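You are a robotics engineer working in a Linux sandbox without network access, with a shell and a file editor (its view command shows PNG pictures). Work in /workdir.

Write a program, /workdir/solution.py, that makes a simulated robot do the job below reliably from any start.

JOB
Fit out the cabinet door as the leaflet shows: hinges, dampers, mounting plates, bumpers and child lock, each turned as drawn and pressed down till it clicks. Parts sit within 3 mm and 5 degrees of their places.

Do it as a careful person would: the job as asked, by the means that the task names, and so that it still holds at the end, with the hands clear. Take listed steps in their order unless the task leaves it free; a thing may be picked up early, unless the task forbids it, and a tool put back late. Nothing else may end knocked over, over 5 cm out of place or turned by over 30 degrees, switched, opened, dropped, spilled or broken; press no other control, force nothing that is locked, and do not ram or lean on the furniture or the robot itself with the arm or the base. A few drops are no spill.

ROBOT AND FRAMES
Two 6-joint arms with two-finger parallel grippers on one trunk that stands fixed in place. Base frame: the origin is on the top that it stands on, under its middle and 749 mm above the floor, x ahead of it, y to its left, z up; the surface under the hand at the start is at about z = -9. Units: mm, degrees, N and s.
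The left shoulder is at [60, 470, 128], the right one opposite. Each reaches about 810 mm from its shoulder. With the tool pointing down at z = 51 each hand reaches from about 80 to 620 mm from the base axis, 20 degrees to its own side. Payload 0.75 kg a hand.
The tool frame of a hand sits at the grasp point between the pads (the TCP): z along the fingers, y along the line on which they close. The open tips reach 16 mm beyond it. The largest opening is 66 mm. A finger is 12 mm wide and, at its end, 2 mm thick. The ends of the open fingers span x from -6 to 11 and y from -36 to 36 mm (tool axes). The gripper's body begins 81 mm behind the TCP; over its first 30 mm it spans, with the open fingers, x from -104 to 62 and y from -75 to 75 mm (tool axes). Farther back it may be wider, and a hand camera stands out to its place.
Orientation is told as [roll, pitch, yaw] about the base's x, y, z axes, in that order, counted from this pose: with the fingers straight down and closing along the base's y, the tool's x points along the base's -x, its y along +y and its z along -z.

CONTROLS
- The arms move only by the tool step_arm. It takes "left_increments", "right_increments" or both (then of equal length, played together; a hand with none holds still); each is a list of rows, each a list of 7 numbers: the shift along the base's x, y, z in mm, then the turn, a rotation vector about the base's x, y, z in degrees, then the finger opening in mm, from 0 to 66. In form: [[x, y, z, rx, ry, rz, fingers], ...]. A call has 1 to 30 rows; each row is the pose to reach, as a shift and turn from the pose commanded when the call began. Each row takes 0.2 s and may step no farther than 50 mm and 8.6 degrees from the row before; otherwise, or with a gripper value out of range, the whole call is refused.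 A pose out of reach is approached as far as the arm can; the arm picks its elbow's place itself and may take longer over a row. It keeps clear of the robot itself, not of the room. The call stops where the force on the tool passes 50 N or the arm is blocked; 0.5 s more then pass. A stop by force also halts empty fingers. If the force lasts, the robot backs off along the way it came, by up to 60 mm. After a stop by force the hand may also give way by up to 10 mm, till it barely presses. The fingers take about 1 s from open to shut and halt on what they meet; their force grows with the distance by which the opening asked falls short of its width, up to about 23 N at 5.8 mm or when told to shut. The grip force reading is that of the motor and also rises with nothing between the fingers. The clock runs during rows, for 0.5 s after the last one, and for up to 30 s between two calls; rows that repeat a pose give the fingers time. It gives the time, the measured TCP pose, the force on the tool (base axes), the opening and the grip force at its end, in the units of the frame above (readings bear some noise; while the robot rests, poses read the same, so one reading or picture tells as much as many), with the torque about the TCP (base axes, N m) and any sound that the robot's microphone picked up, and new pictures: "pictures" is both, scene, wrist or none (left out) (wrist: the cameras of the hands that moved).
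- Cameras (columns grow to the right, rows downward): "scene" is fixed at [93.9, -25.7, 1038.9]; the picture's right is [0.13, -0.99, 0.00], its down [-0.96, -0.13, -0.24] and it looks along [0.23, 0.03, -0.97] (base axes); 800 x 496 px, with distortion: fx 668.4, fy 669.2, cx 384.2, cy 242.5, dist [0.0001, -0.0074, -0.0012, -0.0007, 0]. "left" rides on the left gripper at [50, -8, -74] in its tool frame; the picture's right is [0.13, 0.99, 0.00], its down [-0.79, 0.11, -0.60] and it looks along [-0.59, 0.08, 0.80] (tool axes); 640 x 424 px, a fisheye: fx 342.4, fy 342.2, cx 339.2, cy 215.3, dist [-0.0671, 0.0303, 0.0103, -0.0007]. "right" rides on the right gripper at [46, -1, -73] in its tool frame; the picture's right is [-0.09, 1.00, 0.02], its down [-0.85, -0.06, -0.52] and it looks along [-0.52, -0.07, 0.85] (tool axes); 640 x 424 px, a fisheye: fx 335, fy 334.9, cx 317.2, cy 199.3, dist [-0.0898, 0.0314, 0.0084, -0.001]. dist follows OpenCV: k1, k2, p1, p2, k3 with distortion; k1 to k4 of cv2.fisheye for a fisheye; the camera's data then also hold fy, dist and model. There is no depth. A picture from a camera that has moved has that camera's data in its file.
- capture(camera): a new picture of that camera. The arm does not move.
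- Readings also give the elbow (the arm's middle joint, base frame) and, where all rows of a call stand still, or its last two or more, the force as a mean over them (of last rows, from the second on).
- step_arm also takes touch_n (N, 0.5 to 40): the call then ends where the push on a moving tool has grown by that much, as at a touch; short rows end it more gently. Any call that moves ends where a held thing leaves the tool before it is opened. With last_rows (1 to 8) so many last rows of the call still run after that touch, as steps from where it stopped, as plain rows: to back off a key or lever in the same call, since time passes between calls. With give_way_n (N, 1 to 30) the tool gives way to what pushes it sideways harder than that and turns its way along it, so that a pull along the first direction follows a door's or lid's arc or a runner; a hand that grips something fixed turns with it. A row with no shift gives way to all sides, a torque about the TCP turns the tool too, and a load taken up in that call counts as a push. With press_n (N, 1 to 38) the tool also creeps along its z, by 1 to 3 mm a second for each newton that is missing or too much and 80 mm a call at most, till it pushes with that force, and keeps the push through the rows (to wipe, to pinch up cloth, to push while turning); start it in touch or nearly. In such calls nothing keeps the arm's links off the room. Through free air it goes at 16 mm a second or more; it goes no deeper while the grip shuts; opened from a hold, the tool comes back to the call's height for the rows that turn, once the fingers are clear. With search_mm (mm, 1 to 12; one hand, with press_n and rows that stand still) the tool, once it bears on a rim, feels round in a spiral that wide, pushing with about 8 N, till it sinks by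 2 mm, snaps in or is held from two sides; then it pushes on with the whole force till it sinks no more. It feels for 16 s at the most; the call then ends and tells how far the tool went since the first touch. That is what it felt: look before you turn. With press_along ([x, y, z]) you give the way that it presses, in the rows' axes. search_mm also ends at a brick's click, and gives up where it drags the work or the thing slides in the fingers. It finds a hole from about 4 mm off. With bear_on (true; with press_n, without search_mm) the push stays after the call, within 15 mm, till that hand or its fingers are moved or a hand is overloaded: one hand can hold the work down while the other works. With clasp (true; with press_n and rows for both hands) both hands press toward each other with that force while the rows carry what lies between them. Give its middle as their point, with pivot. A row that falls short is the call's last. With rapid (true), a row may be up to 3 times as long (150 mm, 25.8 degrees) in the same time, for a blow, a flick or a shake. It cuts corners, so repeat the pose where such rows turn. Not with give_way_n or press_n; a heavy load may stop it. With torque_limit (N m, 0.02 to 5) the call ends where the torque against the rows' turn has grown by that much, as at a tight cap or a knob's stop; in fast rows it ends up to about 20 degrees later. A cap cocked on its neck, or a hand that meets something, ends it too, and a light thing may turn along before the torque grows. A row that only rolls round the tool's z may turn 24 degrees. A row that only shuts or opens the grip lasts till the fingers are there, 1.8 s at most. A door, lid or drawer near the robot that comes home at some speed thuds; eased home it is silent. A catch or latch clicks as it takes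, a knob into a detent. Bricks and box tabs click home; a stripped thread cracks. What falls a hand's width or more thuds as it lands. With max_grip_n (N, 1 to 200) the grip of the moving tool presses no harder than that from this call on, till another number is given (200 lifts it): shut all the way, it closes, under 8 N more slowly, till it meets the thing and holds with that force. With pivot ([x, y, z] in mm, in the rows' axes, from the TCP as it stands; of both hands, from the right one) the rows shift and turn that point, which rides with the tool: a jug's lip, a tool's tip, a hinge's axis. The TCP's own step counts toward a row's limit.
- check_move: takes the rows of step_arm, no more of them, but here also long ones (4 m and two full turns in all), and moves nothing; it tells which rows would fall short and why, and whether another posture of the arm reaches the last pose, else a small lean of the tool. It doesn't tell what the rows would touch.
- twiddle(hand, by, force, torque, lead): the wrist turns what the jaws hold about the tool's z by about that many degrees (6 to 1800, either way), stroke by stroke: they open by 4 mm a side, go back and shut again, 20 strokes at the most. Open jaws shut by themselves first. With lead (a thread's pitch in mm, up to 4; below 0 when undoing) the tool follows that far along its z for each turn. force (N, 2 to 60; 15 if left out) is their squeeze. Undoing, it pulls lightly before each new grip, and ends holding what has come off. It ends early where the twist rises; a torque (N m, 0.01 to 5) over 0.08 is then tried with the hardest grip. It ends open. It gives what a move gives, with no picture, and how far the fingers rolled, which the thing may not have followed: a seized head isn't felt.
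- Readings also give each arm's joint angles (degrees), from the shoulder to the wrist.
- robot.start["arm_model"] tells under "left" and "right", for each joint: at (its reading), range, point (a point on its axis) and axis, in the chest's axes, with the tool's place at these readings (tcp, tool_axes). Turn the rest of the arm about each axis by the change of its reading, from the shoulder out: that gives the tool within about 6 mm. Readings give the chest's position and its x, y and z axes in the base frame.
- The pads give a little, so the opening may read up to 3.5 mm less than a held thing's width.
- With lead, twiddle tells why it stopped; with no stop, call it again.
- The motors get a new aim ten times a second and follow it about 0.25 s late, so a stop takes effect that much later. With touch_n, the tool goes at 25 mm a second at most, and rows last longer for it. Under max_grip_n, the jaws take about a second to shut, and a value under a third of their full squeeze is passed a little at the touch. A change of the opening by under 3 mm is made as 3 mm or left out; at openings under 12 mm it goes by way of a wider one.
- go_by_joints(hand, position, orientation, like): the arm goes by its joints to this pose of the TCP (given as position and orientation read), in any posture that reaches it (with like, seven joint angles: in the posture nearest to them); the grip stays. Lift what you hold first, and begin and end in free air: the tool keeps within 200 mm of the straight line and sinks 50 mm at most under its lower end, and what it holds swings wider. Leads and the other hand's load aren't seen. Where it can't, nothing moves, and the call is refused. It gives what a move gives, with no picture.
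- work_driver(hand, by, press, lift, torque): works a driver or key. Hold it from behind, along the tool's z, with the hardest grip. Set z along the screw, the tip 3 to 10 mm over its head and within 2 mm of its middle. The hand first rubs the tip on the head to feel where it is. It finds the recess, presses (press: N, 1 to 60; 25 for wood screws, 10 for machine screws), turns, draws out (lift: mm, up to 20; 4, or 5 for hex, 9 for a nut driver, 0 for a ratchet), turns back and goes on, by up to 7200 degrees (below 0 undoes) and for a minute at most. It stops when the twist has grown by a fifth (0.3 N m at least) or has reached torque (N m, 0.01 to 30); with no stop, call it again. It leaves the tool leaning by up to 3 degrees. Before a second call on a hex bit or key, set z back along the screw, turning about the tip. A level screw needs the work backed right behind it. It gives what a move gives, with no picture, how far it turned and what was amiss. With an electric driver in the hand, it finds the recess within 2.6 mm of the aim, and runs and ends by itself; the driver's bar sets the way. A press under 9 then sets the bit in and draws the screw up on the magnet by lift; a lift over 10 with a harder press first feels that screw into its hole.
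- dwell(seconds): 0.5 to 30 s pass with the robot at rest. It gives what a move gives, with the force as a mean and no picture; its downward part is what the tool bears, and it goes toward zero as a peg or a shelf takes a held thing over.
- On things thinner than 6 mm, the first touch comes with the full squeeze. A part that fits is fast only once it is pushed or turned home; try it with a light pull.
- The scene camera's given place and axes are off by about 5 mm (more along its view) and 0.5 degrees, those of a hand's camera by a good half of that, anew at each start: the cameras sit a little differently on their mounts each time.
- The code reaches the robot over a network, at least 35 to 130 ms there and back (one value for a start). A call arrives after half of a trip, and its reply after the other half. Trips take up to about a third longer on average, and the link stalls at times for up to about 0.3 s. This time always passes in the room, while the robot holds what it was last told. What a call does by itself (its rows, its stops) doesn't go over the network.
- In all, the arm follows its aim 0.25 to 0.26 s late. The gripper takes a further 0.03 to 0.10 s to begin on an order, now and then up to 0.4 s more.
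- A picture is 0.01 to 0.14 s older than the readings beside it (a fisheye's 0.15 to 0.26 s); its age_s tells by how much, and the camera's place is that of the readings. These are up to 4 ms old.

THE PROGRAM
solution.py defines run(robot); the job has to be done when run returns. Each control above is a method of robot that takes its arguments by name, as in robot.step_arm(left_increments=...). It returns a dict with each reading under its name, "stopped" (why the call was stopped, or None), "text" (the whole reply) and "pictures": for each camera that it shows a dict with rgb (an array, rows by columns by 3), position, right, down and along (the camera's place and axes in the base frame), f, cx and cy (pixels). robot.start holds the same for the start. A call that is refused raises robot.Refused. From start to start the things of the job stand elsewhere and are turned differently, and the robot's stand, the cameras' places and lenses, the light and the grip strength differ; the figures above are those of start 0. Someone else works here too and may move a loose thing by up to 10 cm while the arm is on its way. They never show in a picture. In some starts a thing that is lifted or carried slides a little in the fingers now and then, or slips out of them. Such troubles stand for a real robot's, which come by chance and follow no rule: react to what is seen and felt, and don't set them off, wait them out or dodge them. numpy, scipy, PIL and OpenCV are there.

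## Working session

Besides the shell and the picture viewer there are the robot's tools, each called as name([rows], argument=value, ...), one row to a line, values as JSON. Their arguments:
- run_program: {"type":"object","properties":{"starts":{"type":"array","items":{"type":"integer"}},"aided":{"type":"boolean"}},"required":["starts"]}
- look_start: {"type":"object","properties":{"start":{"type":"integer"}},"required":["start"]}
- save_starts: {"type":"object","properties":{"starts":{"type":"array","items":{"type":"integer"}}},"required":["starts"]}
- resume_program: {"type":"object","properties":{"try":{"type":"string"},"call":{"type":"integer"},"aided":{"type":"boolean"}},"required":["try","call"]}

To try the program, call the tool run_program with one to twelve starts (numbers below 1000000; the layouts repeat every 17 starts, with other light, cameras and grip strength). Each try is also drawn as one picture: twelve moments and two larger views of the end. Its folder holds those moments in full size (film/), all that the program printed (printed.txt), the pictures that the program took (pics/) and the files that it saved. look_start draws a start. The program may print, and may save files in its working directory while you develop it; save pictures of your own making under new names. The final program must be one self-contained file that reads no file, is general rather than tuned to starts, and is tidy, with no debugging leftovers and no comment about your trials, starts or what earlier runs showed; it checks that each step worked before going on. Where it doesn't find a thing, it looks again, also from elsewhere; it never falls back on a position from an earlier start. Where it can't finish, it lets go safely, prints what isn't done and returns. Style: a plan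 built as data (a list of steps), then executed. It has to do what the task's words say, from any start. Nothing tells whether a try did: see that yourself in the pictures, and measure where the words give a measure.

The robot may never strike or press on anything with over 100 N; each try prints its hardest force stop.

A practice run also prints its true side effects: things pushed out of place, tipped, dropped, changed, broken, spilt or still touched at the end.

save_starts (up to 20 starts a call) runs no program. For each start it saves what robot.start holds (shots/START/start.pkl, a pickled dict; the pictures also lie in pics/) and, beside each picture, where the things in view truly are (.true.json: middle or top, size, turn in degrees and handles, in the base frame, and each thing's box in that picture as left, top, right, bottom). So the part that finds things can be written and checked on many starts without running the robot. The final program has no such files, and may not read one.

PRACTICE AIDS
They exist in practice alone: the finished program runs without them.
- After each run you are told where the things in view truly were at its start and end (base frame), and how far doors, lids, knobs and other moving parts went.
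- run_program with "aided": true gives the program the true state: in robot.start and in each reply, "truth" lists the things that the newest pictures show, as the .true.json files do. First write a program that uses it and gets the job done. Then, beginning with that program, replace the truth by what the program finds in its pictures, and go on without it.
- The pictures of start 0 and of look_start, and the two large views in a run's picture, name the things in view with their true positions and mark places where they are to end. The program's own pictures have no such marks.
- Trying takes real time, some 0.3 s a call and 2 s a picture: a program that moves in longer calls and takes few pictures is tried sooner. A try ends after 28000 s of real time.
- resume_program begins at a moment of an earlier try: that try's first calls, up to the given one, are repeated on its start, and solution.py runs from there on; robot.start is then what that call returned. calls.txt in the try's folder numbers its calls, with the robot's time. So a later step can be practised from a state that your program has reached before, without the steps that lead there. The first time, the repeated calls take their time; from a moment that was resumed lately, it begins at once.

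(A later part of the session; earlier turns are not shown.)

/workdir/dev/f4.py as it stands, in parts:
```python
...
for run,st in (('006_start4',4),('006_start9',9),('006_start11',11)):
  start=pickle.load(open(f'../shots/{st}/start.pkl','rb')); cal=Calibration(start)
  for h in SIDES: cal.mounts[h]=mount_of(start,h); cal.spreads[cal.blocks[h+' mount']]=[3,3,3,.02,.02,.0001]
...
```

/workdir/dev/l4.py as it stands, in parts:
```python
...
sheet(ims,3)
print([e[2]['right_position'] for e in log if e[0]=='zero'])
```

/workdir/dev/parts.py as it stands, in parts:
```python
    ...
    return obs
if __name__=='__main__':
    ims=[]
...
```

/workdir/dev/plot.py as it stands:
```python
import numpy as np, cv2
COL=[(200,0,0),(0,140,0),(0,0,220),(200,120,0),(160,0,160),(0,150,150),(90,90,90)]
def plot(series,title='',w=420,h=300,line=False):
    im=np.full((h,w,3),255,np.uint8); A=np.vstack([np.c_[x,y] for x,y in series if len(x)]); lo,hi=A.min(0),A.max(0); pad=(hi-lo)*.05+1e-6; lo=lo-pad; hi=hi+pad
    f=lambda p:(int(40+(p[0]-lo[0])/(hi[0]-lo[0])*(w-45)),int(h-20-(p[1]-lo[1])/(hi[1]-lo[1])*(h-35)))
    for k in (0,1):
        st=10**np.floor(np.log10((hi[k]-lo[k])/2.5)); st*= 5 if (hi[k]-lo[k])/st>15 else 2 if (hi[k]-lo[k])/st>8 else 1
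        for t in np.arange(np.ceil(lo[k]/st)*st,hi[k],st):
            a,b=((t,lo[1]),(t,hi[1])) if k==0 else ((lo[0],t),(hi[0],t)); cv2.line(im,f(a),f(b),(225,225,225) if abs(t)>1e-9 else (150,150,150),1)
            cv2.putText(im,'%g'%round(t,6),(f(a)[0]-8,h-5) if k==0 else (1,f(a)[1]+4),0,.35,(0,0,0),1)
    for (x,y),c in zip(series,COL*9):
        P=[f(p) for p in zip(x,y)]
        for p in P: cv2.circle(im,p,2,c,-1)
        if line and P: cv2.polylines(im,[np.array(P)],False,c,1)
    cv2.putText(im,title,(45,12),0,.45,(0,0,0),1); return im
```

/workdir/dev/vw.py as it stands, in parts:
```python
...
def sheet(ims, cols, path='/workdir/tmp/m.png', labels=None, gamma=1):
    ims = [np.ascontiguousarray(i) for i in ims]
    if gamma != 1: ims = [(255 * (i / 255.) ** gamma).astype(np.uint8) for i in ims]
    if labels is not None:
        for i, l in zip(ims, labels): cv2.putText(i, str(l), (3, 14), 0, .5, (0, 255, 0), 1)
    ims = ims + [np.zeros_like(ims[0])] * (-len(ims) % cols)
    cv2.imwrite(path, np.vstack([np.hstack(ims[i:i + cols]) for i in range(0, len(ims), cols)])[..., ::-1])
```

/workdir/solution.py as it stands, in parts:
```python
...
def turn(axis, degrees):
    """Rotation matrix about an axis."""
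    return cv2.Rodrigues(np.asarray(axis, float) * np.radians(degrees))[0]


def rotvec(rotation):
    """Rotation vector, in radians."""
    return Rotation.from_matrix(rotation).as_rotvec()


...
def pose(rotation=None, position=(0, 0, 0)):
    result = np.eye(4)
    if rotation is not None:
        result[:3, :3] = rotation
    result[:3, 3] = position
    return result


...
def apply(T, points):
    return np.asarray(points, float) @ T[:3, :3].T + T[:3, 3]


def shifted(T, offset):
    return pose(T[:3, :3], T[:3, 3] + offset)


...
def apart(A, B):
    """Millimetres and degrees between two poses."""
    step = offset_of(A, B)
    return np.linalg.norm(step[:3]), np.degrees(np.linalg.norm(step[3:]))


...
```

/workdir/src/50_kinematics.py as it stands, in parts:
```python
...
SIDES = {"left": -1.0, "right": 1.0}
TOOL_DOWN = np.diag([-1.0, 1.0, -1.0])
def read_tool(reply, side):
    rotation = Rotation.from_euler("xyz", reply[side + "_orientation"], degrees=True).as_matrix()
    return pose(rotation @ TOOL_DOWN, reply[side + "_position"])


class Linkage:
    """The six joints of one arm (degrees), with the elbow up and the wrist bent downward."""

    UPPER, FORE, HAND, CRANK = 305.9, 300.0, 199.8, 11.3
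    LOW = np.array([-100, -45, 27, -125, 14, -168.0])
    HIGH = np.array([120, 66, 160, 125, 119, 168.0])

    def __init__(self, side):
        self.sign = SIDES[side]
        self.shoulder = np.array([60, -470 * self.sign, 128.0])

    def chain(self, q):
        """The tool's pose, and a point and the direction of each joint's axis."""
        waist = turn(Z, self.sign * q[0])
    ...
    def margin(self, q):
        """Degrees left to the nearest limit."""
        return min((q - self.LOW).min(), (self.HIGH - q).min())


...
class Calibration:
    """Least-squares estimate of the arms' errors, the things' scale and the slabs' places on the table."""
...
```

View /workdir/tmp/m.png

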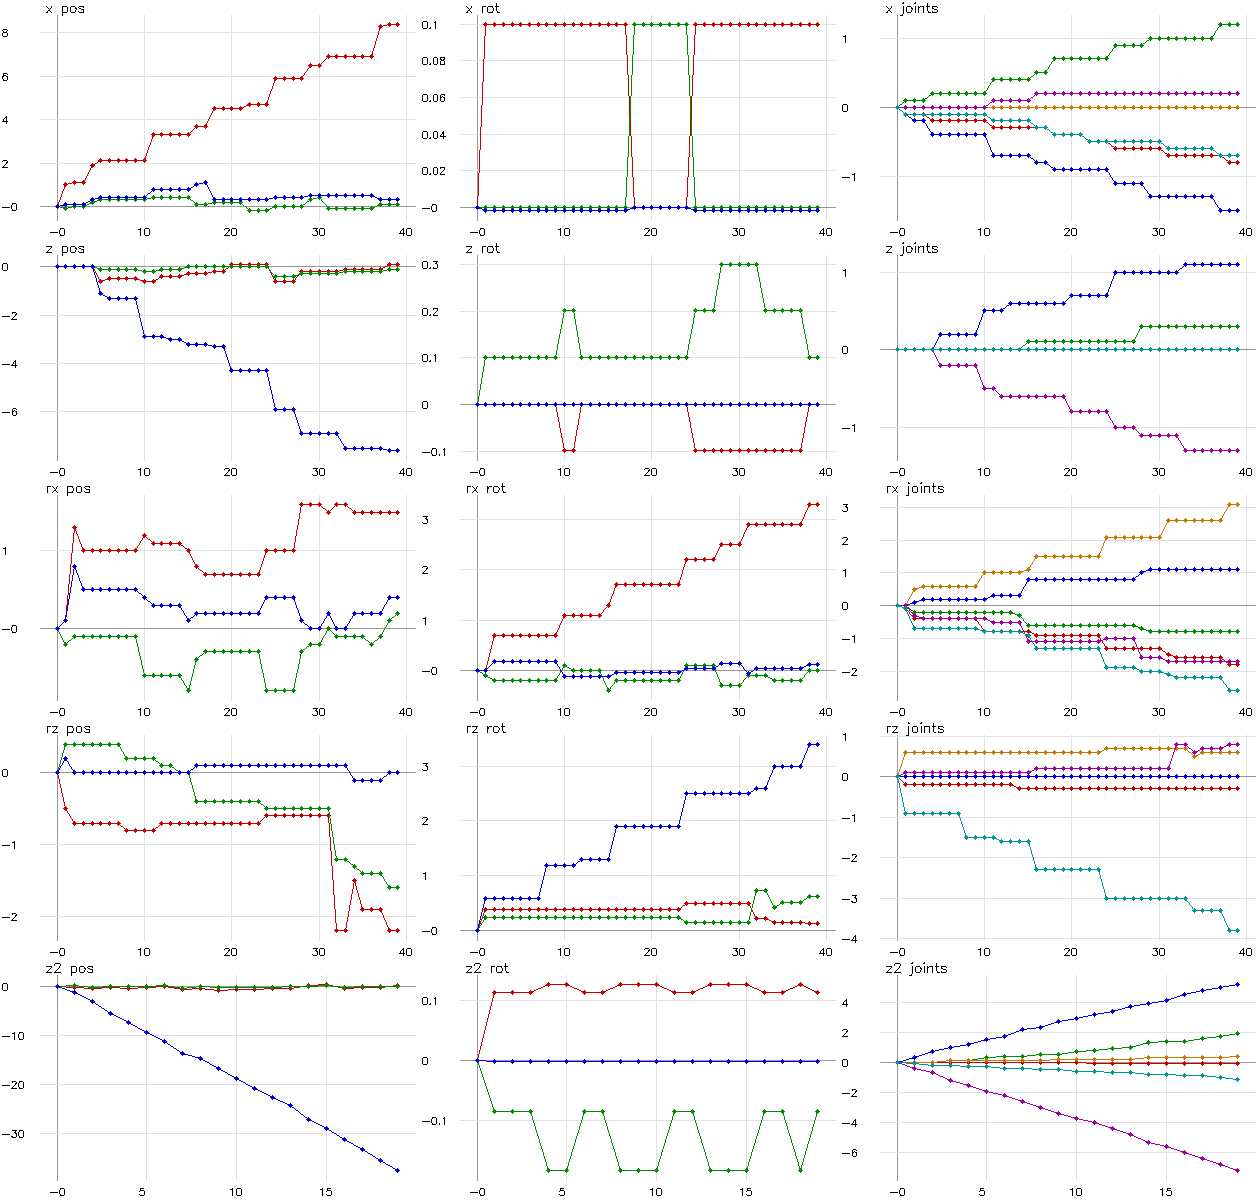

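```bash
cd /workdir
sed -i 's/HIGH = np.array(\[120, 66, 160,/HIGH = np.array([120, 66, 166,/' src/50_kinematics.py
cat > src/60_arm.py <<'EOF'
# ---------------------------------------------------------------- moving an arm

class Trouble(Exception):
    """A step did not go as planned."""


class Arm:
    """One arm, moved by its true pose; its soft joints are led by their sag and friction."""

    GAINS = np.radians([43, 265, 227, 78, 37, 10.4]) * 1000      # N mm per degree

    def __init__(self, robot, side, calibration):
        self.robot, self.side, self.calibration = robot, side, calibration
        self.linkage = calibration.linkages[side]
        self.reply = robot.start
        self.aim = read_tool(robot.start, side)
        self.opening = 66.0
        self.ways = np.ones(6)
        self.learnt = {1: np.zeros(6), -1: np.zeros(6)}

    @property
    def joints(self):
        return self.linkage.joints(read_tool(self.reply, self.side))

    @property
    def tool(self):
        return self.calibration.tool(self.side, self.joints)

    @property
    def gap(self):
        return self.reply[self.side + "_finger_gap"]

    @property
    def force(self):
        return np.array(self.reply[self.side + "_wrist_force"])

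    def solve(self, T):
        return self.calibration.joints(self.side, T)

    def anchor(self):
        """Makes the commanded pose known, by commanding one outright just above the present one."""
        self.aim = shifted(read_tool(self.reply, self.side), 12 * Z)
        orientation = Rotation.from_matrix(self.aim[:3, :3] @ TOOL_DOWN).as_euler("xyz", degrees=True)
        self.reply = self.robot.go_by_joints(hand=self.side, position=self.aim[:3, 3].tolist(),
                                             orientation=orientation.tolist(),
                                             like=self.reply[self.side + "_joint angles"])

    def lead(self, q, ways):
        """Degrees by which each joint's command has to lead it while it moves that way."""
        T, points, axes = self.linkage.chain(q)
        weights = [(1, 8, points[1:3].mean(0)), (2, 10, points[2:4].mean(0)), (4, 8, apply(T, -110 * Z))]
        load = sum((np.arange(6) <= last) * weight * (np.cross(centre - points, -Z) * axes).sum(1) / 1000
                   for last, weight, centre in weights)
        sag = load * [0, 0.145, 0.145, 0.65, 0.55, 0]
        friction = abs(load) * [0, 0.065, 0.05, 0, 0, 0] + [0.24, 0.2, 0.17, 0.06, 0.08, 0.2]
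        return ways * friction - sag + np.where(ways > 0, self.learnt[1], self.learnt[-1])

    def send(self, aims, **options):
        """Commands a row for each of these joint aims."""
        poses = [self.linkage.tool(q) for q in aims]
        for first in range(0, len(poses), 30):
            batch = poses[first:first + 30]
            rows = [np.r_[T[:3, 3] - self.aim[:3, 3], np.degrees(rotvec(T[:3, :3] @ self.aim[:3, :3].T)),
                          self.opening].tolist() for T in batch]
            self.reply = self.robot.step_arm(**{self.side + "_increments": rows}, **options)
            self.aim = batch[-1]
            if self.reply["stopped"]:
                self.aim = read_tool(self.reply, self.side)
                raise Trouble(f"the {self.side} arm stopped: {self.reply['stopped']}")

    def between(self, start, end, mm=40, degrees=7):
        """Evenly spaced postures after start, up to end, in steps that a row may take."""
        for count in itertools.count(1):
            steps = np.linspace(start, end, count + 1)
            poses = [self.linkage.tool(q) for q in steps]
            if all(np.less(apart(a, b), (mm, degrees)).all() for a, b in zip(poses, poses[1:])):
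                return list(steps[1:])

    def follow(self, postures, mm=40, exact=False):
        """Moves through these postures. An exact move ends with a slight spin, which wakes the robot's solver."""
        aims, before = [self.linkage.joints(self.aim)], self.joints
        for q in postures:
            moving = abs(q - before) > 0.03
            self.ways = np.where(moving, np.sign(q - before), self.ways)
            aims += self.between(aims[-1], q + self.lead(q, self.ways), mm)
            before = q
        if exact:
            aims.insert(-1, aims[-1] - [0, 0, 0, 0, 0, 1.3 * self.ways[5]])
        self.send(aims[1:])
        for way, learnt in self.learnt.items():
            learnt += np.where(exact & moving & (self.ways == way), np.clip(before - self.joints, -0.3, 0.3), 0) * [1,1,1,1,1,0]


EOF
cat src/*.py > solution.py && cat >> solution.py <<'EOF'
def run(robot):
    import pickle
    np.set_printoptions(precision=2,suppress=True,linewidth=170)
    cal=Calibration(robot.start); rng=np.random.default_rng(0); log=[]
    arms=[Arm(robot,h,cal) for h in SIDES]
    for a in arms:
        a.anchor(); a.follow([a.solve(pose(TOOL_DOWN,[330,-380*SIDES[a.side],230]))])
    for a in arms:
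        for k in range(12):
            while True:
                T=pose(turn(Z,rng.uniform(-80,80))@turn(Y,rng.uniform(-35,35)*(k%2))@TOOL_DOWN,[rng.uniform(200,430),-SIDES[a.side]*rng.uniform(30,420),rng.uniform(135,160)])
                if a.linkage.margin(a.solve(T))>8: break
            a.follow([a.solve(shifted(T,50*Z))])
            for z in (20,20,20,20,20,15,10,7,4,2,0):
                G=shifted(T,z*Z); q=a.solve(G); a.follow([q],10,True)
                log.append((a.side,k,z,q,a.joints,a.linkage.joints(a.aim),a.ways.copy(),a.tool[:3,3]-G[:3,3]))
        a.follow([a.solve(pose(TOOL_DOWN,[330,-380*SIDES[a.side],230]))])
    pickle.dump(log,open('log.pkl','wb'))
EOF
```

```text
(no output)
```

run_program(starts=[11], aided=true)

```text
start 11: the program ran to its end; ended at 355 s after 294 calls; force stops 0; side effects: none; picture: runs/010_start11/film.png
truly, at the start (base frame, mm): bored cabinet door middle [292.0, 25.0, 2.0], turned -92.0 degrees; cup hinge middle [379.0, 305.0, 44.0], turned -97.0 degrees; cup hinge middle [349.0, -267.0, 44.0], turned -107.0 degrees; hinge damper middle [309.0, 445.0, 2.0], turned 18.0 degrees; hinge damper middle [161.0, -212.0, 2.0], turned -109.0 degrees; mounting plate middle [326.0, 337.0, 42.0], turned 93.0 degrees; mounting plate middle [279.0, -258.0, 42.0], turned 85.0 degrees; door bumper middle [229.0, 272.0, 16.0], turned 110.0 degrees; door bumper middle [229.0, -338.0, -2.0], turned -55.0 degrees; child lock middle [198.0, -264.0, 31.0], turned -107.0 degrees; first hinge board middle [311.0, 313.0, 10.0], turned -97.0 degrees; second hinge board middle [283.0, -247.0, 10.0], turned -107.0 degrees
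truly, at the end (base frame, mm): bored cabinet door middle [292.0, 25.0, 2.0], turned -92.0 degrees; cup hinge middle [379.0, 305.0, 44.0], turned -97.0 degrees; cup hinge middle [349.0, -267.0, 44.0], turned -107.0 degrees; hinge damper middle [309.0, 445.0, 2.0], turned 18.0 degrees; hinge damper middle [161.0, -212.0, 2.0], turned -109.0 degrees; mounting plate middle [326.0, 337.0, 42.0], turned 93.0 degrees; mounting plate middle [279.0, -258.0, 42.0], turned 85.0 degrees; door bumper middle [229.0, 272.0, 16.0], turned 110.0 degrees; door bumper middle [229.0, -338.0, -2.0], turned -55.0 degrees; child lock middle [198.0, -264.0, 31.0], turned -107.0 degrees; first hinge board middle [311.0, 313.0, 10.0], turned -97.0 degrees; second hinge board middle [283.0, -247.0, 10.0], turned -107.0 degrees
```

```bash
cd /workdir/dev && cat > l5.py <<'EOF'
from lib import *
log=pickle.load(open(f'../runs/{sys.argv[1]}/log.pkl','rb'))
E=np.array([e[7] for e in log]).reshape(-1,11,3)
print('lat rms',np.sqrt((E[...,:2]**2).sum(2).mean(0))); print('z rms',np.sqrt((E[...,2]**2).mean(0)))
for e in log[22:55]: print(e[2],'err',e[4]-e[3],'lag',e[5]-e[4],e[6].astype(int),e[7])
EOF
python3 l5.py 010_start11
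```

```text
lat rms [1.1  0.77 0.93 0.82 0.74 0.75 0.56 0.59 0.63 0.62 0.82]
z rms [1.04 0.85 0.74 0.82 0.86 0.89 0.85 0.75 0.99 0.79 1.15]
20 err [-0.02  0.28 -0.04  0.16  0.04 -0.31] lag [-0.18 -2.28 -0.06 -0.2  -0.28  0.51] [-1 -1  1 -1 -1  1] [-0.2  -0.4  -2.44]
20 err [-0.02 -0.86  1.49 -0.21 -1.1  -0.31] lag [-0.16 -1.42 -1.56  0.01  0.82  0.51] [-1 -1  1 -1 -1  1] [0.6  0.7  0.56]
20 err [-0.01 -0.27  0.15  0.35 -0.66 -0.15] lag [-0.17 -0.29 -1.15 -0.12  0.47  0.35] [-1  1 -1  1  1  1] [ 0.2  -2.1   1.86]
20 err [-0.04  0.17 -0.06  0.14  0.07 -0.24] lag [-0.14 -0.46 -1.08 -0.14  0.04  0.44] [-1  1 -1 -1  1  1] [-0.1  -0.1  -1.24]
20 err [-0.03 -0.02  0.47 -0.06 -0.23 -0.38] lag [ 0.28 -1.95 -0.83 -0.08  0.24  0.58] [ 1 -1  1 -1 -1  1] [ 0.2   0.5  -2.14]
15 err [ 0.01  0.17 -0.46 -0.08  0.41 -0.35] lag [ 0.27 -2.12 -0.2   0.02 -0.17  0.55] [ 1 -1  1  1 -1  1] [-0.    0.3   0.76]
10 err [ 0.02  0.07 -0.13 -0.02 -0.04 -0.32] lag [ 0.25 -2.19 -0.24  0.04 -0.01  0.52] [ 1 -1  1  1 -1  1] [ 0.2  -0.5  -0.04]
7 err [ 0.06 -0.25  0.26 -0.04 -0.2  -0.38] lag [ 0.22 -1.94 -0.5   0.08  0.19  0.58] [ 1 -1  1  1 -1  1] [-0.4  -0.2   1.06]
4 err [ 0.07  0.05 -0.74 -0.04  0.5  -0.37] lag [-0.25 -1.98  0.24  0.08 -0.31  0.57] [-1 -1  1  1 -1  1] [-0.3  -0.5   3.36]
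2 err [-0.02  0.13 -0.38  0.    0.25 -0.36] lag [-0.23 -2.06  0.18  0.08 -0.36  0.56] [-1 -1  1  1 -1  1] [0.3  0.   0.76]
0 err [-0.03 -0.11  0.69  0.   -0.58 -0.47] lag [-0.2  -1.95 -0.59  0.08  0.22  0.67] [-1 -1  1  1 -1  1] [ 0.3   0.1  -2.54]
20 err [-0.01  0.01  0.18  0.02 -0.1   0.26] lag [ 0.29 -1.7  -0.35  0.05  0.21 -0.46] [ 1 -1  1  1 -1 -1] [-0.14  0.21 -0.87]
20 err [ 0.17 -0.2   0.1  -0.11 -0.32  0.38] lag [ 0.12 -1.5  -1.14  0.16  0.52 -0.58] [ 1 -1 -1  1  1 -1] [-0.34 -0.99  0.63]
20 err [-0.09  0.02 -0.12  0.1   0.17  0.23] lag [-0.14 -0.38 -1.02 -0.04  0.33 -0.43] [-1  1 -1  1  1 -1] [0.16 0.31 0.53]
20 err [ 0.06  0.24 -0.09 -0.1   0.13  0.19] lag [ 0.23 -0.62 -0.26  0.02  0.08 -0.39] [ 1  1  1 -1 -1 -1] [-0.04 -0.09 -1.17]
20 err [ 0.02  0.23 -0.11 -0.03  0.06  0.36] lag [-0.16 -1.93 -0.15 -0.02  0.02 -0.56] [-1 -1  1  1 -1 -1] [ 0.16 -0.29 -1.17]
15 err [ 0.03  0.04  0.06 -0.19  0.08  0.4 ] lag [-0.19 -1.97 -0.21  0.18 -0.06 -0.6 ] [-1 -1  1  1 -1 -1] [ 0.06  0.61 -0.37]
10 err [ 0.03  0.03  0.   -0.17 -0.16  0.23] lag [-0.19 -0.41 -0.21  0.15  0.1  -0.43] [-1  1  1  1 -1 -1] [ 0.56 -0.19 -0.47]
7 err [-0.    0.02  0.07  0.09 -0.    0.2 ] lag [-0.16 -0.43 -0.28  0.07  0.1  -0.4 ] [-1  1  1  1 -1 -1] [-0.34  0.01 -0.37]
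4 err [-0.03  0.01 -0.1  -0.05  0.27  0.31] lag [-0.13 -0.42 -0.18  0.07 -0.17 -0.51] [-1  1  1 -1 -1 -1] [-0.04  0.61  0.73]
2 err [-0.08  0.03  0.34 -0.05 -0.29  0.09] lag [-0.08 -0.44 -0.52  0.12  0.12 -0.29] [-1  1  1  1 -1 -1] [ 0.36  0.71 -1.87]
0 err [-0.02  0.04 -0.03 -0.08 -0.22  0.22] lag [ 0.26 -0.48 -0.44  0.2   0.34 -0.42] [ 1  1  1  1 -1 -1] [ 0.86 -0.39 -0.47]
20 err [-0.   -0.11 -0.14  0.28  0.1   0.21] lag [-0.15 -0.08 -0.36 -0.08  0.07 -0.41] [-1  1  1  1 -1 -1] [-0.34 -0.9   1.42]
20 err [-0.03  0.15 -0.08  0.07  0.    0.12] lag [-0.12 -0.23 -0.28 -0.    0.07 -0.32] [-1  1  1 -1 -1 -1] [ 0.36 -0.3  -0.48]
20 err [-0.07 -0.12  0.12  0.07  0.07 -0.01] lag [ 0.32 -1.21 -0.4  -0.07  0.   -0.19] [ 1 -1  1 -1 -1 -1] [-0.64  0.6   0.12]
20 err [ 0.04  0.08 -0.15  0.01  0.22  0.31] lag [ 0.29 -0.31 -0.92 -0.08 -0.15 -0.51] [ 1  1 -1 -1 -1 -1] [-0.14 -0.2   0.32]
20 err [-0.01  0.09 -0.21 -0.29  0.13  0.21] lag [-0.14 -1.3  -0.19  0.21 -0.27 -0.41] [-1 -1  1 -1 -1 -1] [1.06 0.6  0.52]
15 err [-0.   -0.07 -0.03 -0.08 -0.1   0.18] lag [-0.14 -0.24 -0.16  0.01 -0.17 -0.38] [-1  1  1  1 -1 -1] [ 0.56 -0.    0.62]
10 err [ 0.   -0.06  0.04 -0.01 -0.11  0.27] lag [-0.14 -0.17 -0.19  0.01 -0.06 -0.47] [-1  1  1  1 -1 -1] [ 0.16 -0.1   0.22]
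7 err [-0.02  0.12 -0.13  0.08  0.22  0.03] lag [-0.12 -0.3  -0.06 -0.07 -0.28 -0.23] [-1  1  1  1 -1 -1] [-0.14 -0.1  -0.08]
4 err [ 0.    0.04  0.06 -0.29 -0.1   0.44] lag [-0.14 -0.34 -0.12  0.21 -0.18 -0.64] [-1  1  1 -1 -1 -1] [ 0.56  0.8  -0.58]
2 err [ 0.04  0.04 -0.1  -0.22  0.15  0.27] lag [-0.18 -0.33 -0.01  0.23 -0.33 -0.47] [-1  1  1  1 -1 -1] [0.26 0.4  0.32]
0 err [-0.02 -0.03  0.21  0.15 -0.19  0.01] lag [-0.12 -0.3  -0.23  0.08 -0.14 -0.21] [-1  1  1  1 -1 -1] [-0.54 -0.1  -0.88]
```

```bash
cd /workdir && cat src/*.py > solution.py && cat >> solution.py <<'EOF'
def run(robot):
    import pickle
    np.set_printoptions(precision=2,suppress=True,linewidth=170)
    cal=Calibration(robot.start); rng=np.random.default_rng(int(robot.start['left_position'][0]*10)); log=[]
    arms=[Arm(robot,h,cal) for h in SIDES]
    for a in arms:
        a.anchor(); a.follow([a.solve(pose(TOOL_DOWN,[330,-380*SIDES[a.side],230]))])
    for a in arms:
        for k in range(4):
          while True:
            T=pose(turn(Z,rng.uniform(-80,80))@turn(Y,rng.uniform(-35,35)*(k%2))@TOOL_DOWN,[rng.uniform(200,430),-SIDES[a.side]*rng.uniform(30,420),rng.uniform(115,125)])
            if a.linkage.margin(a.solve(shifted(T,50*Z)))>8: break
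          for var in range(4):
            a.follow([a.solve(shifted(T,50*Z+rng.normal(size=3)*(10,10,0)))])
            for l in a.learnt.values(): l*=0
            Gp=None
            for z in (30,26,22,18,15,12,9,6,4,2,0):
                G=shifted(T,z*Z); q=a.solve(G)
                if var==0 or Gp is None: a.follow([q],10)
                elif var==1:
                    b=a.joints; a.follow([q],10)
                    for way,l in a.learnt.items(): l+=np.where((abs(q-b)>.03)&(a.ways==way),np.clip(q-a.joints,-.4,.4)*.4,0)
                elif var==2:
                    e=Gp[:3,3]-a.tool[:3,3]; a.send([a.linkage.joints(shifted(a.aim,G[:3,3]-Gp[:3,3]+e*(.7,.7,.3)))])
                else:
                    e=a.solve(Gp)-a.joints; a.send([a.linkage.joints(a.aim)+q-a.solve(Gp)+e*.5])
                Gp=G
                log.append((a.side,var,z,q,a.joints,a.linkage.joints(a.aim),a.ways.copy(),a.tool[:3,3]-G[:3,3]))
        a.follow([a.solve(pose(TOOL_DOWN,[330,-380*SIDES[a.side],230]))])
    pickle.dump(log,open('log.pkl','wb'))
EOF
cat > dev/l5.py <<'EOF'
from lib import *
log=sum([pickle.load(open(f,'rb')) for f in glob.glob(f'../runs/{sys.argv[1]}*/log.pkl')],[])
for var in range(4):
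    E=np.array([e[7] for e in log if e[1]==var]).reshape(-1,11,3)
    print(var,len(E),'lat rms',np.sqrt((E[...,:2]**2).sum(2).mean(0))); print('       z rms',np.sqrt((E[...,2]**2).mean(0)))
EOF
```

```text
(no output)
```

run_program(starts=[9,11], aided=true)

```text
start 9: the program ran to its end; ended at 353 s after 390 calls; force stops 0; side effects: none; picture: runs/011_start9/film.png
truly, at the start (base frame, mm): bored cabinet door middle [334.0, 38.0, 2.0], turned -83.0 degrees; cup hinge middle [387.0, 347.0, 43.0], turned -75.0 degrees; cup hinge middle [420.0, -217.0, 43.0], turned -76.0 degrees; hinge damper middle [218.0, 421.0, 2.0], turned 66.0 degrees; hinge damper middle [463.0, -140.0, 2.0], turned -7.0 degrees; mounting plate middle [312.0, 387.0, 41.0], turned 100.0 degrees; mounting plate middle [358.0, -289.0, 41.0], turned 91.0 degrees; door bumper middle [225.0, 234.0, -2.0], turned -110.0 degrees; door bumper middle [232.0, -242.0, -2.0], turned 115.0 degrees; child lock middle [237.0, -325.0, 4.0], turned 89.0 degrees; second hinge board middle [355.0, -233.0, 9.0], turned -76.0 degrees; door leaflet middle [629.0, -6.0, 123.0], turned -85.0 degrees; first hinge board middle [322.0, 330.0, 9.0], turned -75.0 degrees
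truly, at the end (base frame, mm): bored cabinet door middle [334.0, 38.0, 2.0], turned -83.0 degrees; cup hinge middle [387.0, 347.0, 43.0], turned -75.0 degrees; cup hinge middle [420.0, -217.0, 43.0], turned -76.0 degrees; hinge damper middle [218.0, 421.0, 2.0], turned 66.0 degrees; hinge damper middle [463.0, -140.0, 2.0], turned -7.0 degrees; mounting plate middle [312.0, 387.0, 41.0], turned 100.0 degrees; mounting plate middle [358.0, -289.0, 41.0], turned 91.0 degrees; door bumper middle [225.0, 234.0, -2.0], turned -110.0 degrees; door bumper middle [232.0, -242.0, -2.0], turned 115.0 degrees; child lock middle [237.0, -325.0, 4.0], turned 89.0 degrees; first hinge board middle [322.0, 330.0, 9.0], turned -75.0 degrees; second hinge board middle [355.0, -233.0, 9.0], turned -76.0 degrees

start 11: the program ran to its end; ended at 355 s after 390 calls; force stops 0; side effects: none; picture: runs/011_start11/film.png
truly, at the start (base frame, mm): bored cabinet door middle [292.0, 25.0, 2.0], turned -92.0 degrees; cup hinge middle [379.0, 305.0, 44.0], turned -97.0 degrees; cup hinge middle [349.0, -267.0, 44.0], turned -107.0 degrees; hinge damper middle [309.0, 445.0, 2.0], turned 18.0 degrees; hinge damper middle [161.0, -212.0, 2.0], turned -109.0 degrees; mounting plate middle [326.0, 337.0, 42.0], turned 93.0 degrees; mounting plate middle [279.0, -258.0, 42.0], turned 85.0 degrees; door bumper middle [229.0, 272.0, 16.0], turned 110.0 degrees; door bumper middle [229.0, -338.0, -2.0], turned -55.0 degrees; child lock middle [198.0, -264.0, 31.0], turned -107.0 degrees; first hinge board middle [311.0, 313.0, 10.0], turned -97.0 degrees; second hinge board middle [283.0, -247.0, 10.0], turned -107.0 degrees
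truly, at the end (base frame, mm): bored cabinet door middle [292.0, 25.0, 2.0], turned -92.0 degrees; cup hinge middle [379.0, 305.0, 44.0], turned -97.0 degrees; cup hinge middle [349.0, -267.0, 44.0], turned -107.0 degrees; hinge damper middle [309.0, 445.0, 2.0], turned 18.0 degrees; hinge damper middle [161.0, -212.0, 2.0], turned -109.0 degrees; mounting plate middle [326.0, 337.0, 42.0], turned 93.0 degrees; mounting plate middle [279.0, -258.0, 42.0], turned 85.0 degrees; door bumper middle [229.0, 272.0, 16.0], turned 110.0 degrees; door bumper middle [229.0, -338.0, -2.0], turned -55.0 degrees; child lock middle [198.0, -264.0, 31.0], turned -107.0 degrees; first hinge board middle [311.0, 313.0, 10.0], turned -97.0 degrees; second hinge board middle [283.0, -247.0, 10.0], turned -107.0 degrees
```

```bash
cd /workdir/dev && python3 l5.py 011
```

```text
0 16 lat rms [1.07 0.89 0.96 0.9  0.89 0.66 0.74 0.83 0.67 0.72 0.64]
       z rms [0.65 0.69 0.5  0.57 0.64 0.67 0.66 0.64 0.55 0.52 0.56]
1 16 lat rms [0.65 0.68 0.53 0.59 0.63 0.57 0.46 0.49 0.44 0.47 0.46]
       z rms [0.77 0.66 0.52 0.44 0.5  0.49 0.38 0.41 0.65 0.38 0.67]
2 16 lat rms [0.89 1.22 0.9  0.62 0.64 0.67 0.72 0.73 0.68 0.45 0.55]
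       z rms [0.54 1.6  1.57 2.03 1.9  2.08 2.21 2.01 1.97 1.48 1.25]
3 16 lat rms [1.12 0.91 1.14 0.88 0.69 0.66 0.7  0.77 0.84 0.66 0.68]
       z rms [0.65 1.43 1.92 1.85 1.79 1.17 0.67 0.45 1.01 0.39 0.71]
```

```bash
cd /workdir/dev && cat > tab.py <<'EOF'
from lib import *
import os
AB={'bored cabinet door':'DOOR','cup hinge':'H','hinge damper':'D','mounting plate':'P','door bumper':'B','child lock':'L','door leaflet':'LEAF','first hinge board':'b1','second hinge board':'b2'}
def truth_of(st):
    T={}
    for f in glob.glob(f'/workdir/shots/{st}/pics/*.true.json'):
        for t in json.load(open(f))['things']: T[(t['name'],tuple(t['centre']))]=t
    return sorted(T.values(),key=lambda t:list(AB).index(t['name']) if t['name'] in AB else 99)
if __name__=='__main__':
  for st in range(17):
    s=pickle.load(open(f'../shots/{st}/start.pkl','rb'))
    print(st,'L',np.round(s['left_position']).astype(int),'R',np.round(s['right_position']).astype(int),' '.join('%s(%d,%d,%d;%d/%d)'%(AB.get(t['name'],t['name']),*t['centre'],t['yaw'],t['tilt']) for t in truth_of(st) if 'board' not in t['name']))
EOF
python3 tab.py
```

```text
0 L [348  46 204] R [ 353 -341  252] DOOR(350,55,2;-88/0) H(399,335,45;-104/1) H(445,-240,45;-90/1) D(309,244,0;-155/73) D(419,-120,0;-113/73) P(348,369,43;58/0) P(383,-257,43;88/0) B(331,-342,-2;-40/92) L(203,-242,5;-91/90) LEAF(626,-29,114;-82/0)
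1 L [284  46 262] R [ 327 -260  259] DOOR(333,44,3;173/0) H(366,329,42;-98/1) H(374,-216,42;-103/1) D(421,306,3;-108/90) D(318,-155,21;-130/0) P(321,375,41;80/0) P(304,-220,41;84/0) B(276,445,1;78/180) B(420,-107,0;-9/92) L(167,-226,6;60/90) LEAF(605,39,123;-93/0)
2 L [394 469 227] R [ 307 -452  235] DOOR(273,-39,1;86/0) H(378,245,43;-102/1) H(356,-301,43;-91/1) D(255,146,1;90/90) D(419,-265,1;83/90) P(315,315,41;-107/0) P(300,-338,41;91/0) B(227,225,15;117/0) B(213,-247,15;149/0) L(211,-338,30;-91/0) LEAF(557,-181,115;-96/0)
3 L [287  -4 207] R [ 284 -388  238] DOOR(313,44,4;-3/0) H(387,293,46;-103/1) H(357,-220,46;-82/1) D(253,189,7;-8/180) D(248,-363,7;-12/180) P(348,340,44;51/0) P(307,-258,44;108/0) B(236,276,18;-75/0) B(216,-136,1;-166/92) L(184,-364,7;147/90) LEAF(599,5,122;-94/0)
4 L [395 470 243] R [ 348 -414  250] DOOR(320,14,4;-88/0) H(336,267,44;-90/1) H(379,-280,44;-90/1) D(368,407,2;178/73) D(387,-177,5;-18/90) P(283,317,42;93/0) P(299,-339,42;73/0) B(198,220,17;-66/0) B(241,-232,17;-24/0) L(311,-388,10;-1/121)
5 L [287   3 206] R [ 396 -436  263] DOOR(379,40,3;-90/0) H(431,-237,47;-94/1) D(420,214,4;91/90) D(361,-138,32;35/0) P(401,388,46;78/0) P(369,-273,46;82/0) B(489,-308,0;132/92) L(222,-379,6;-29/90) LEAF(627,-59,115;-93/0)
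6 L [347  57 206] R [ 362 -290  268] DOOR(350,85,4;-82/0) H(406,355,45;-85/1) H(453,-193,45;-87/1) D(168,233,2;-79/73) D(239,-283,7;-82/180) P(319,408,44;72/0) P(396,-226,44;96/0) B(362,453,0;70/92) B(410,-90,0;82/92) L(499,-277,32;-123/0) LEAF(634,9,118;-85/0)
7 L [287  10 204] R [ 399 -303  206] DOOR(345,53,2;-85/0) H(248,417,15;-32/85) H(449,-217,45;-83/1) D(395,178,22;88/73) D(366,-174,22;174/0) P(306,354,44;-85/0) P(383,-245,44;106/0) B(439,-114,-1;-71/180) L(304,-279,32;-83/0) LEAF(616,60,115;-86/0)
8 L [391 611 204] R [ 384 -306  258] DOOR(377,76,4;-179/0) H(396,374,48;-89/1) H(417,-232,48;-96/1) D(463,349,5;-2/90) D(319,-368,3;43/73) P(349,409,46;72/0) P(360,-245,46;69/0) B(361,220,1;74/92) B(346,-172,16;-171/58) L(287,-337,7;-125/90) LEAF(644,11,117;-90/0)
9 L [349  43 204] R [ 328 -260  284] DOOR(334,38,2;-83/0) H(387,347,43;-75/1) H(420,-217,43;-76/1) D(218,421,2;66/90) D(463,-140,2;-7/90) P(312,387,41;100/0) P(358,-289,41;91/0) B(225,234,-2;-110/92) B(232,-242,-2;115/92) L(237,-325,4;89/90) LEAF(629,-6,123;-85/0)
10 L [394 472 202] R [ 272 -318  334] DOOR(194,27,9;-98/0) H(350,311,48;-94/1) H(315,-230,48;-92/1) D(400,225,9;-22/90) D(188,-331,9;171/90) P(296,335,47;74/0) P(245,-288,47;104/0) B(244,412,6;-14/92) B(371,-283,6;24/92) L(179,-264,36;-92/0)
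11 L [412 560 195] R [ 378 -468  300] DOOR(292,25,2;-92/0) H(379,305,44;-97/1) H(349,-267,44;-107/1) D(309,445,2;18/90) D(161,-212,2;-109/90) P(326,337,42;93/0) P(279,-258,42;85/0) B(229,272,16;110/0) B(229,-338,-2;-55/92) L(198,-264,31;-107/0)
12 L [286  18 208] R [ 270 -229  319] DOOR(403,64,5;-82/0) H(361,346,46;-88/1) H(434,-216,46;-83/1) D(288,293,24;111/0) D(516,-206,8;99/180) P(277,369,45;94/0) P(375,-270,45;91/0) B(430,346,1;71/92) B(332,-126,1;41/92) L(295,-269,34;-85/0) LEAF(640,24,121;-84/0)
13 L [287   0 212] R [ 311 -281  334] DOOR(399,99,9;-80/0) H(406,367,52;-91/1) H(479,-162,52;-77/1) D(312,256,9;107/90) D(445,-293,9;91/90) P(349,392,50;81/0) P(425,-199,50;103/0) B(209,351,5;-1/92) B(309,-298,5;-54/92) L(266,-185,12;103/90) LEAF(638,135,123;-85/0)
14 L [396 472 286] R [ 348 -414  293] DOOR(292,43,9;-10/0) H(447,277,22;-144/84) H(395,-343,10;134/108) D(400,290,28;0/0) D(216,-120,12;-86/180) P(300,331,49;155/0) P(309,-275,49;92/0) B(243,360,6;-170/92) B(158,-274,6;-160/92) L(135,-321,12;-86/90)
15 L [396 470 287] R [ 375 -431  293] DOOR(341,24,3;-85/0) H(375,290,46;-87/1) H(473,-172,16;-137/85) D(403,403,3;-107/90) D(264,-363,3;-125/90) P(296,351,45;80/0) P(346,-300,45;108/0) B(444,216,-1;-148/92) B(407,-222,13;-5/92) L(272,-286,33;-85/0)
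16 L [402 593 208] R [ 303 -290  330] DOOR(328,83,10;-180/0) H(369,341,51;-79/1) H(399,-121,21;11/90) D(309,435,12;-5/90) D(363,-321,10;-17/90) P(315,379,49;97/0) P(309,-241,49;114/0) B(301,228,7;-93/92) B(296,-320,8;-155/180) L(220,-268,38;-82/0) LEAF(582,-51,123;-92/0)
```

```bash
cd /workdir/dev && cat > t1.py <<'EOF'
from tab import *
ims=[]
for st in range(20):
    s=pickle.load(open(f'../shots/{st}/start.pkl','rb'))
    c=s['pictures']['left']; im=cv2.resize(c['rgb'],(320,212),interpolation=cv2.INTER_AREA); ims.append(im)
sheet(ims,5,labels=range(20))
EOF
python3 t1.py
```

```text
(no output)
```

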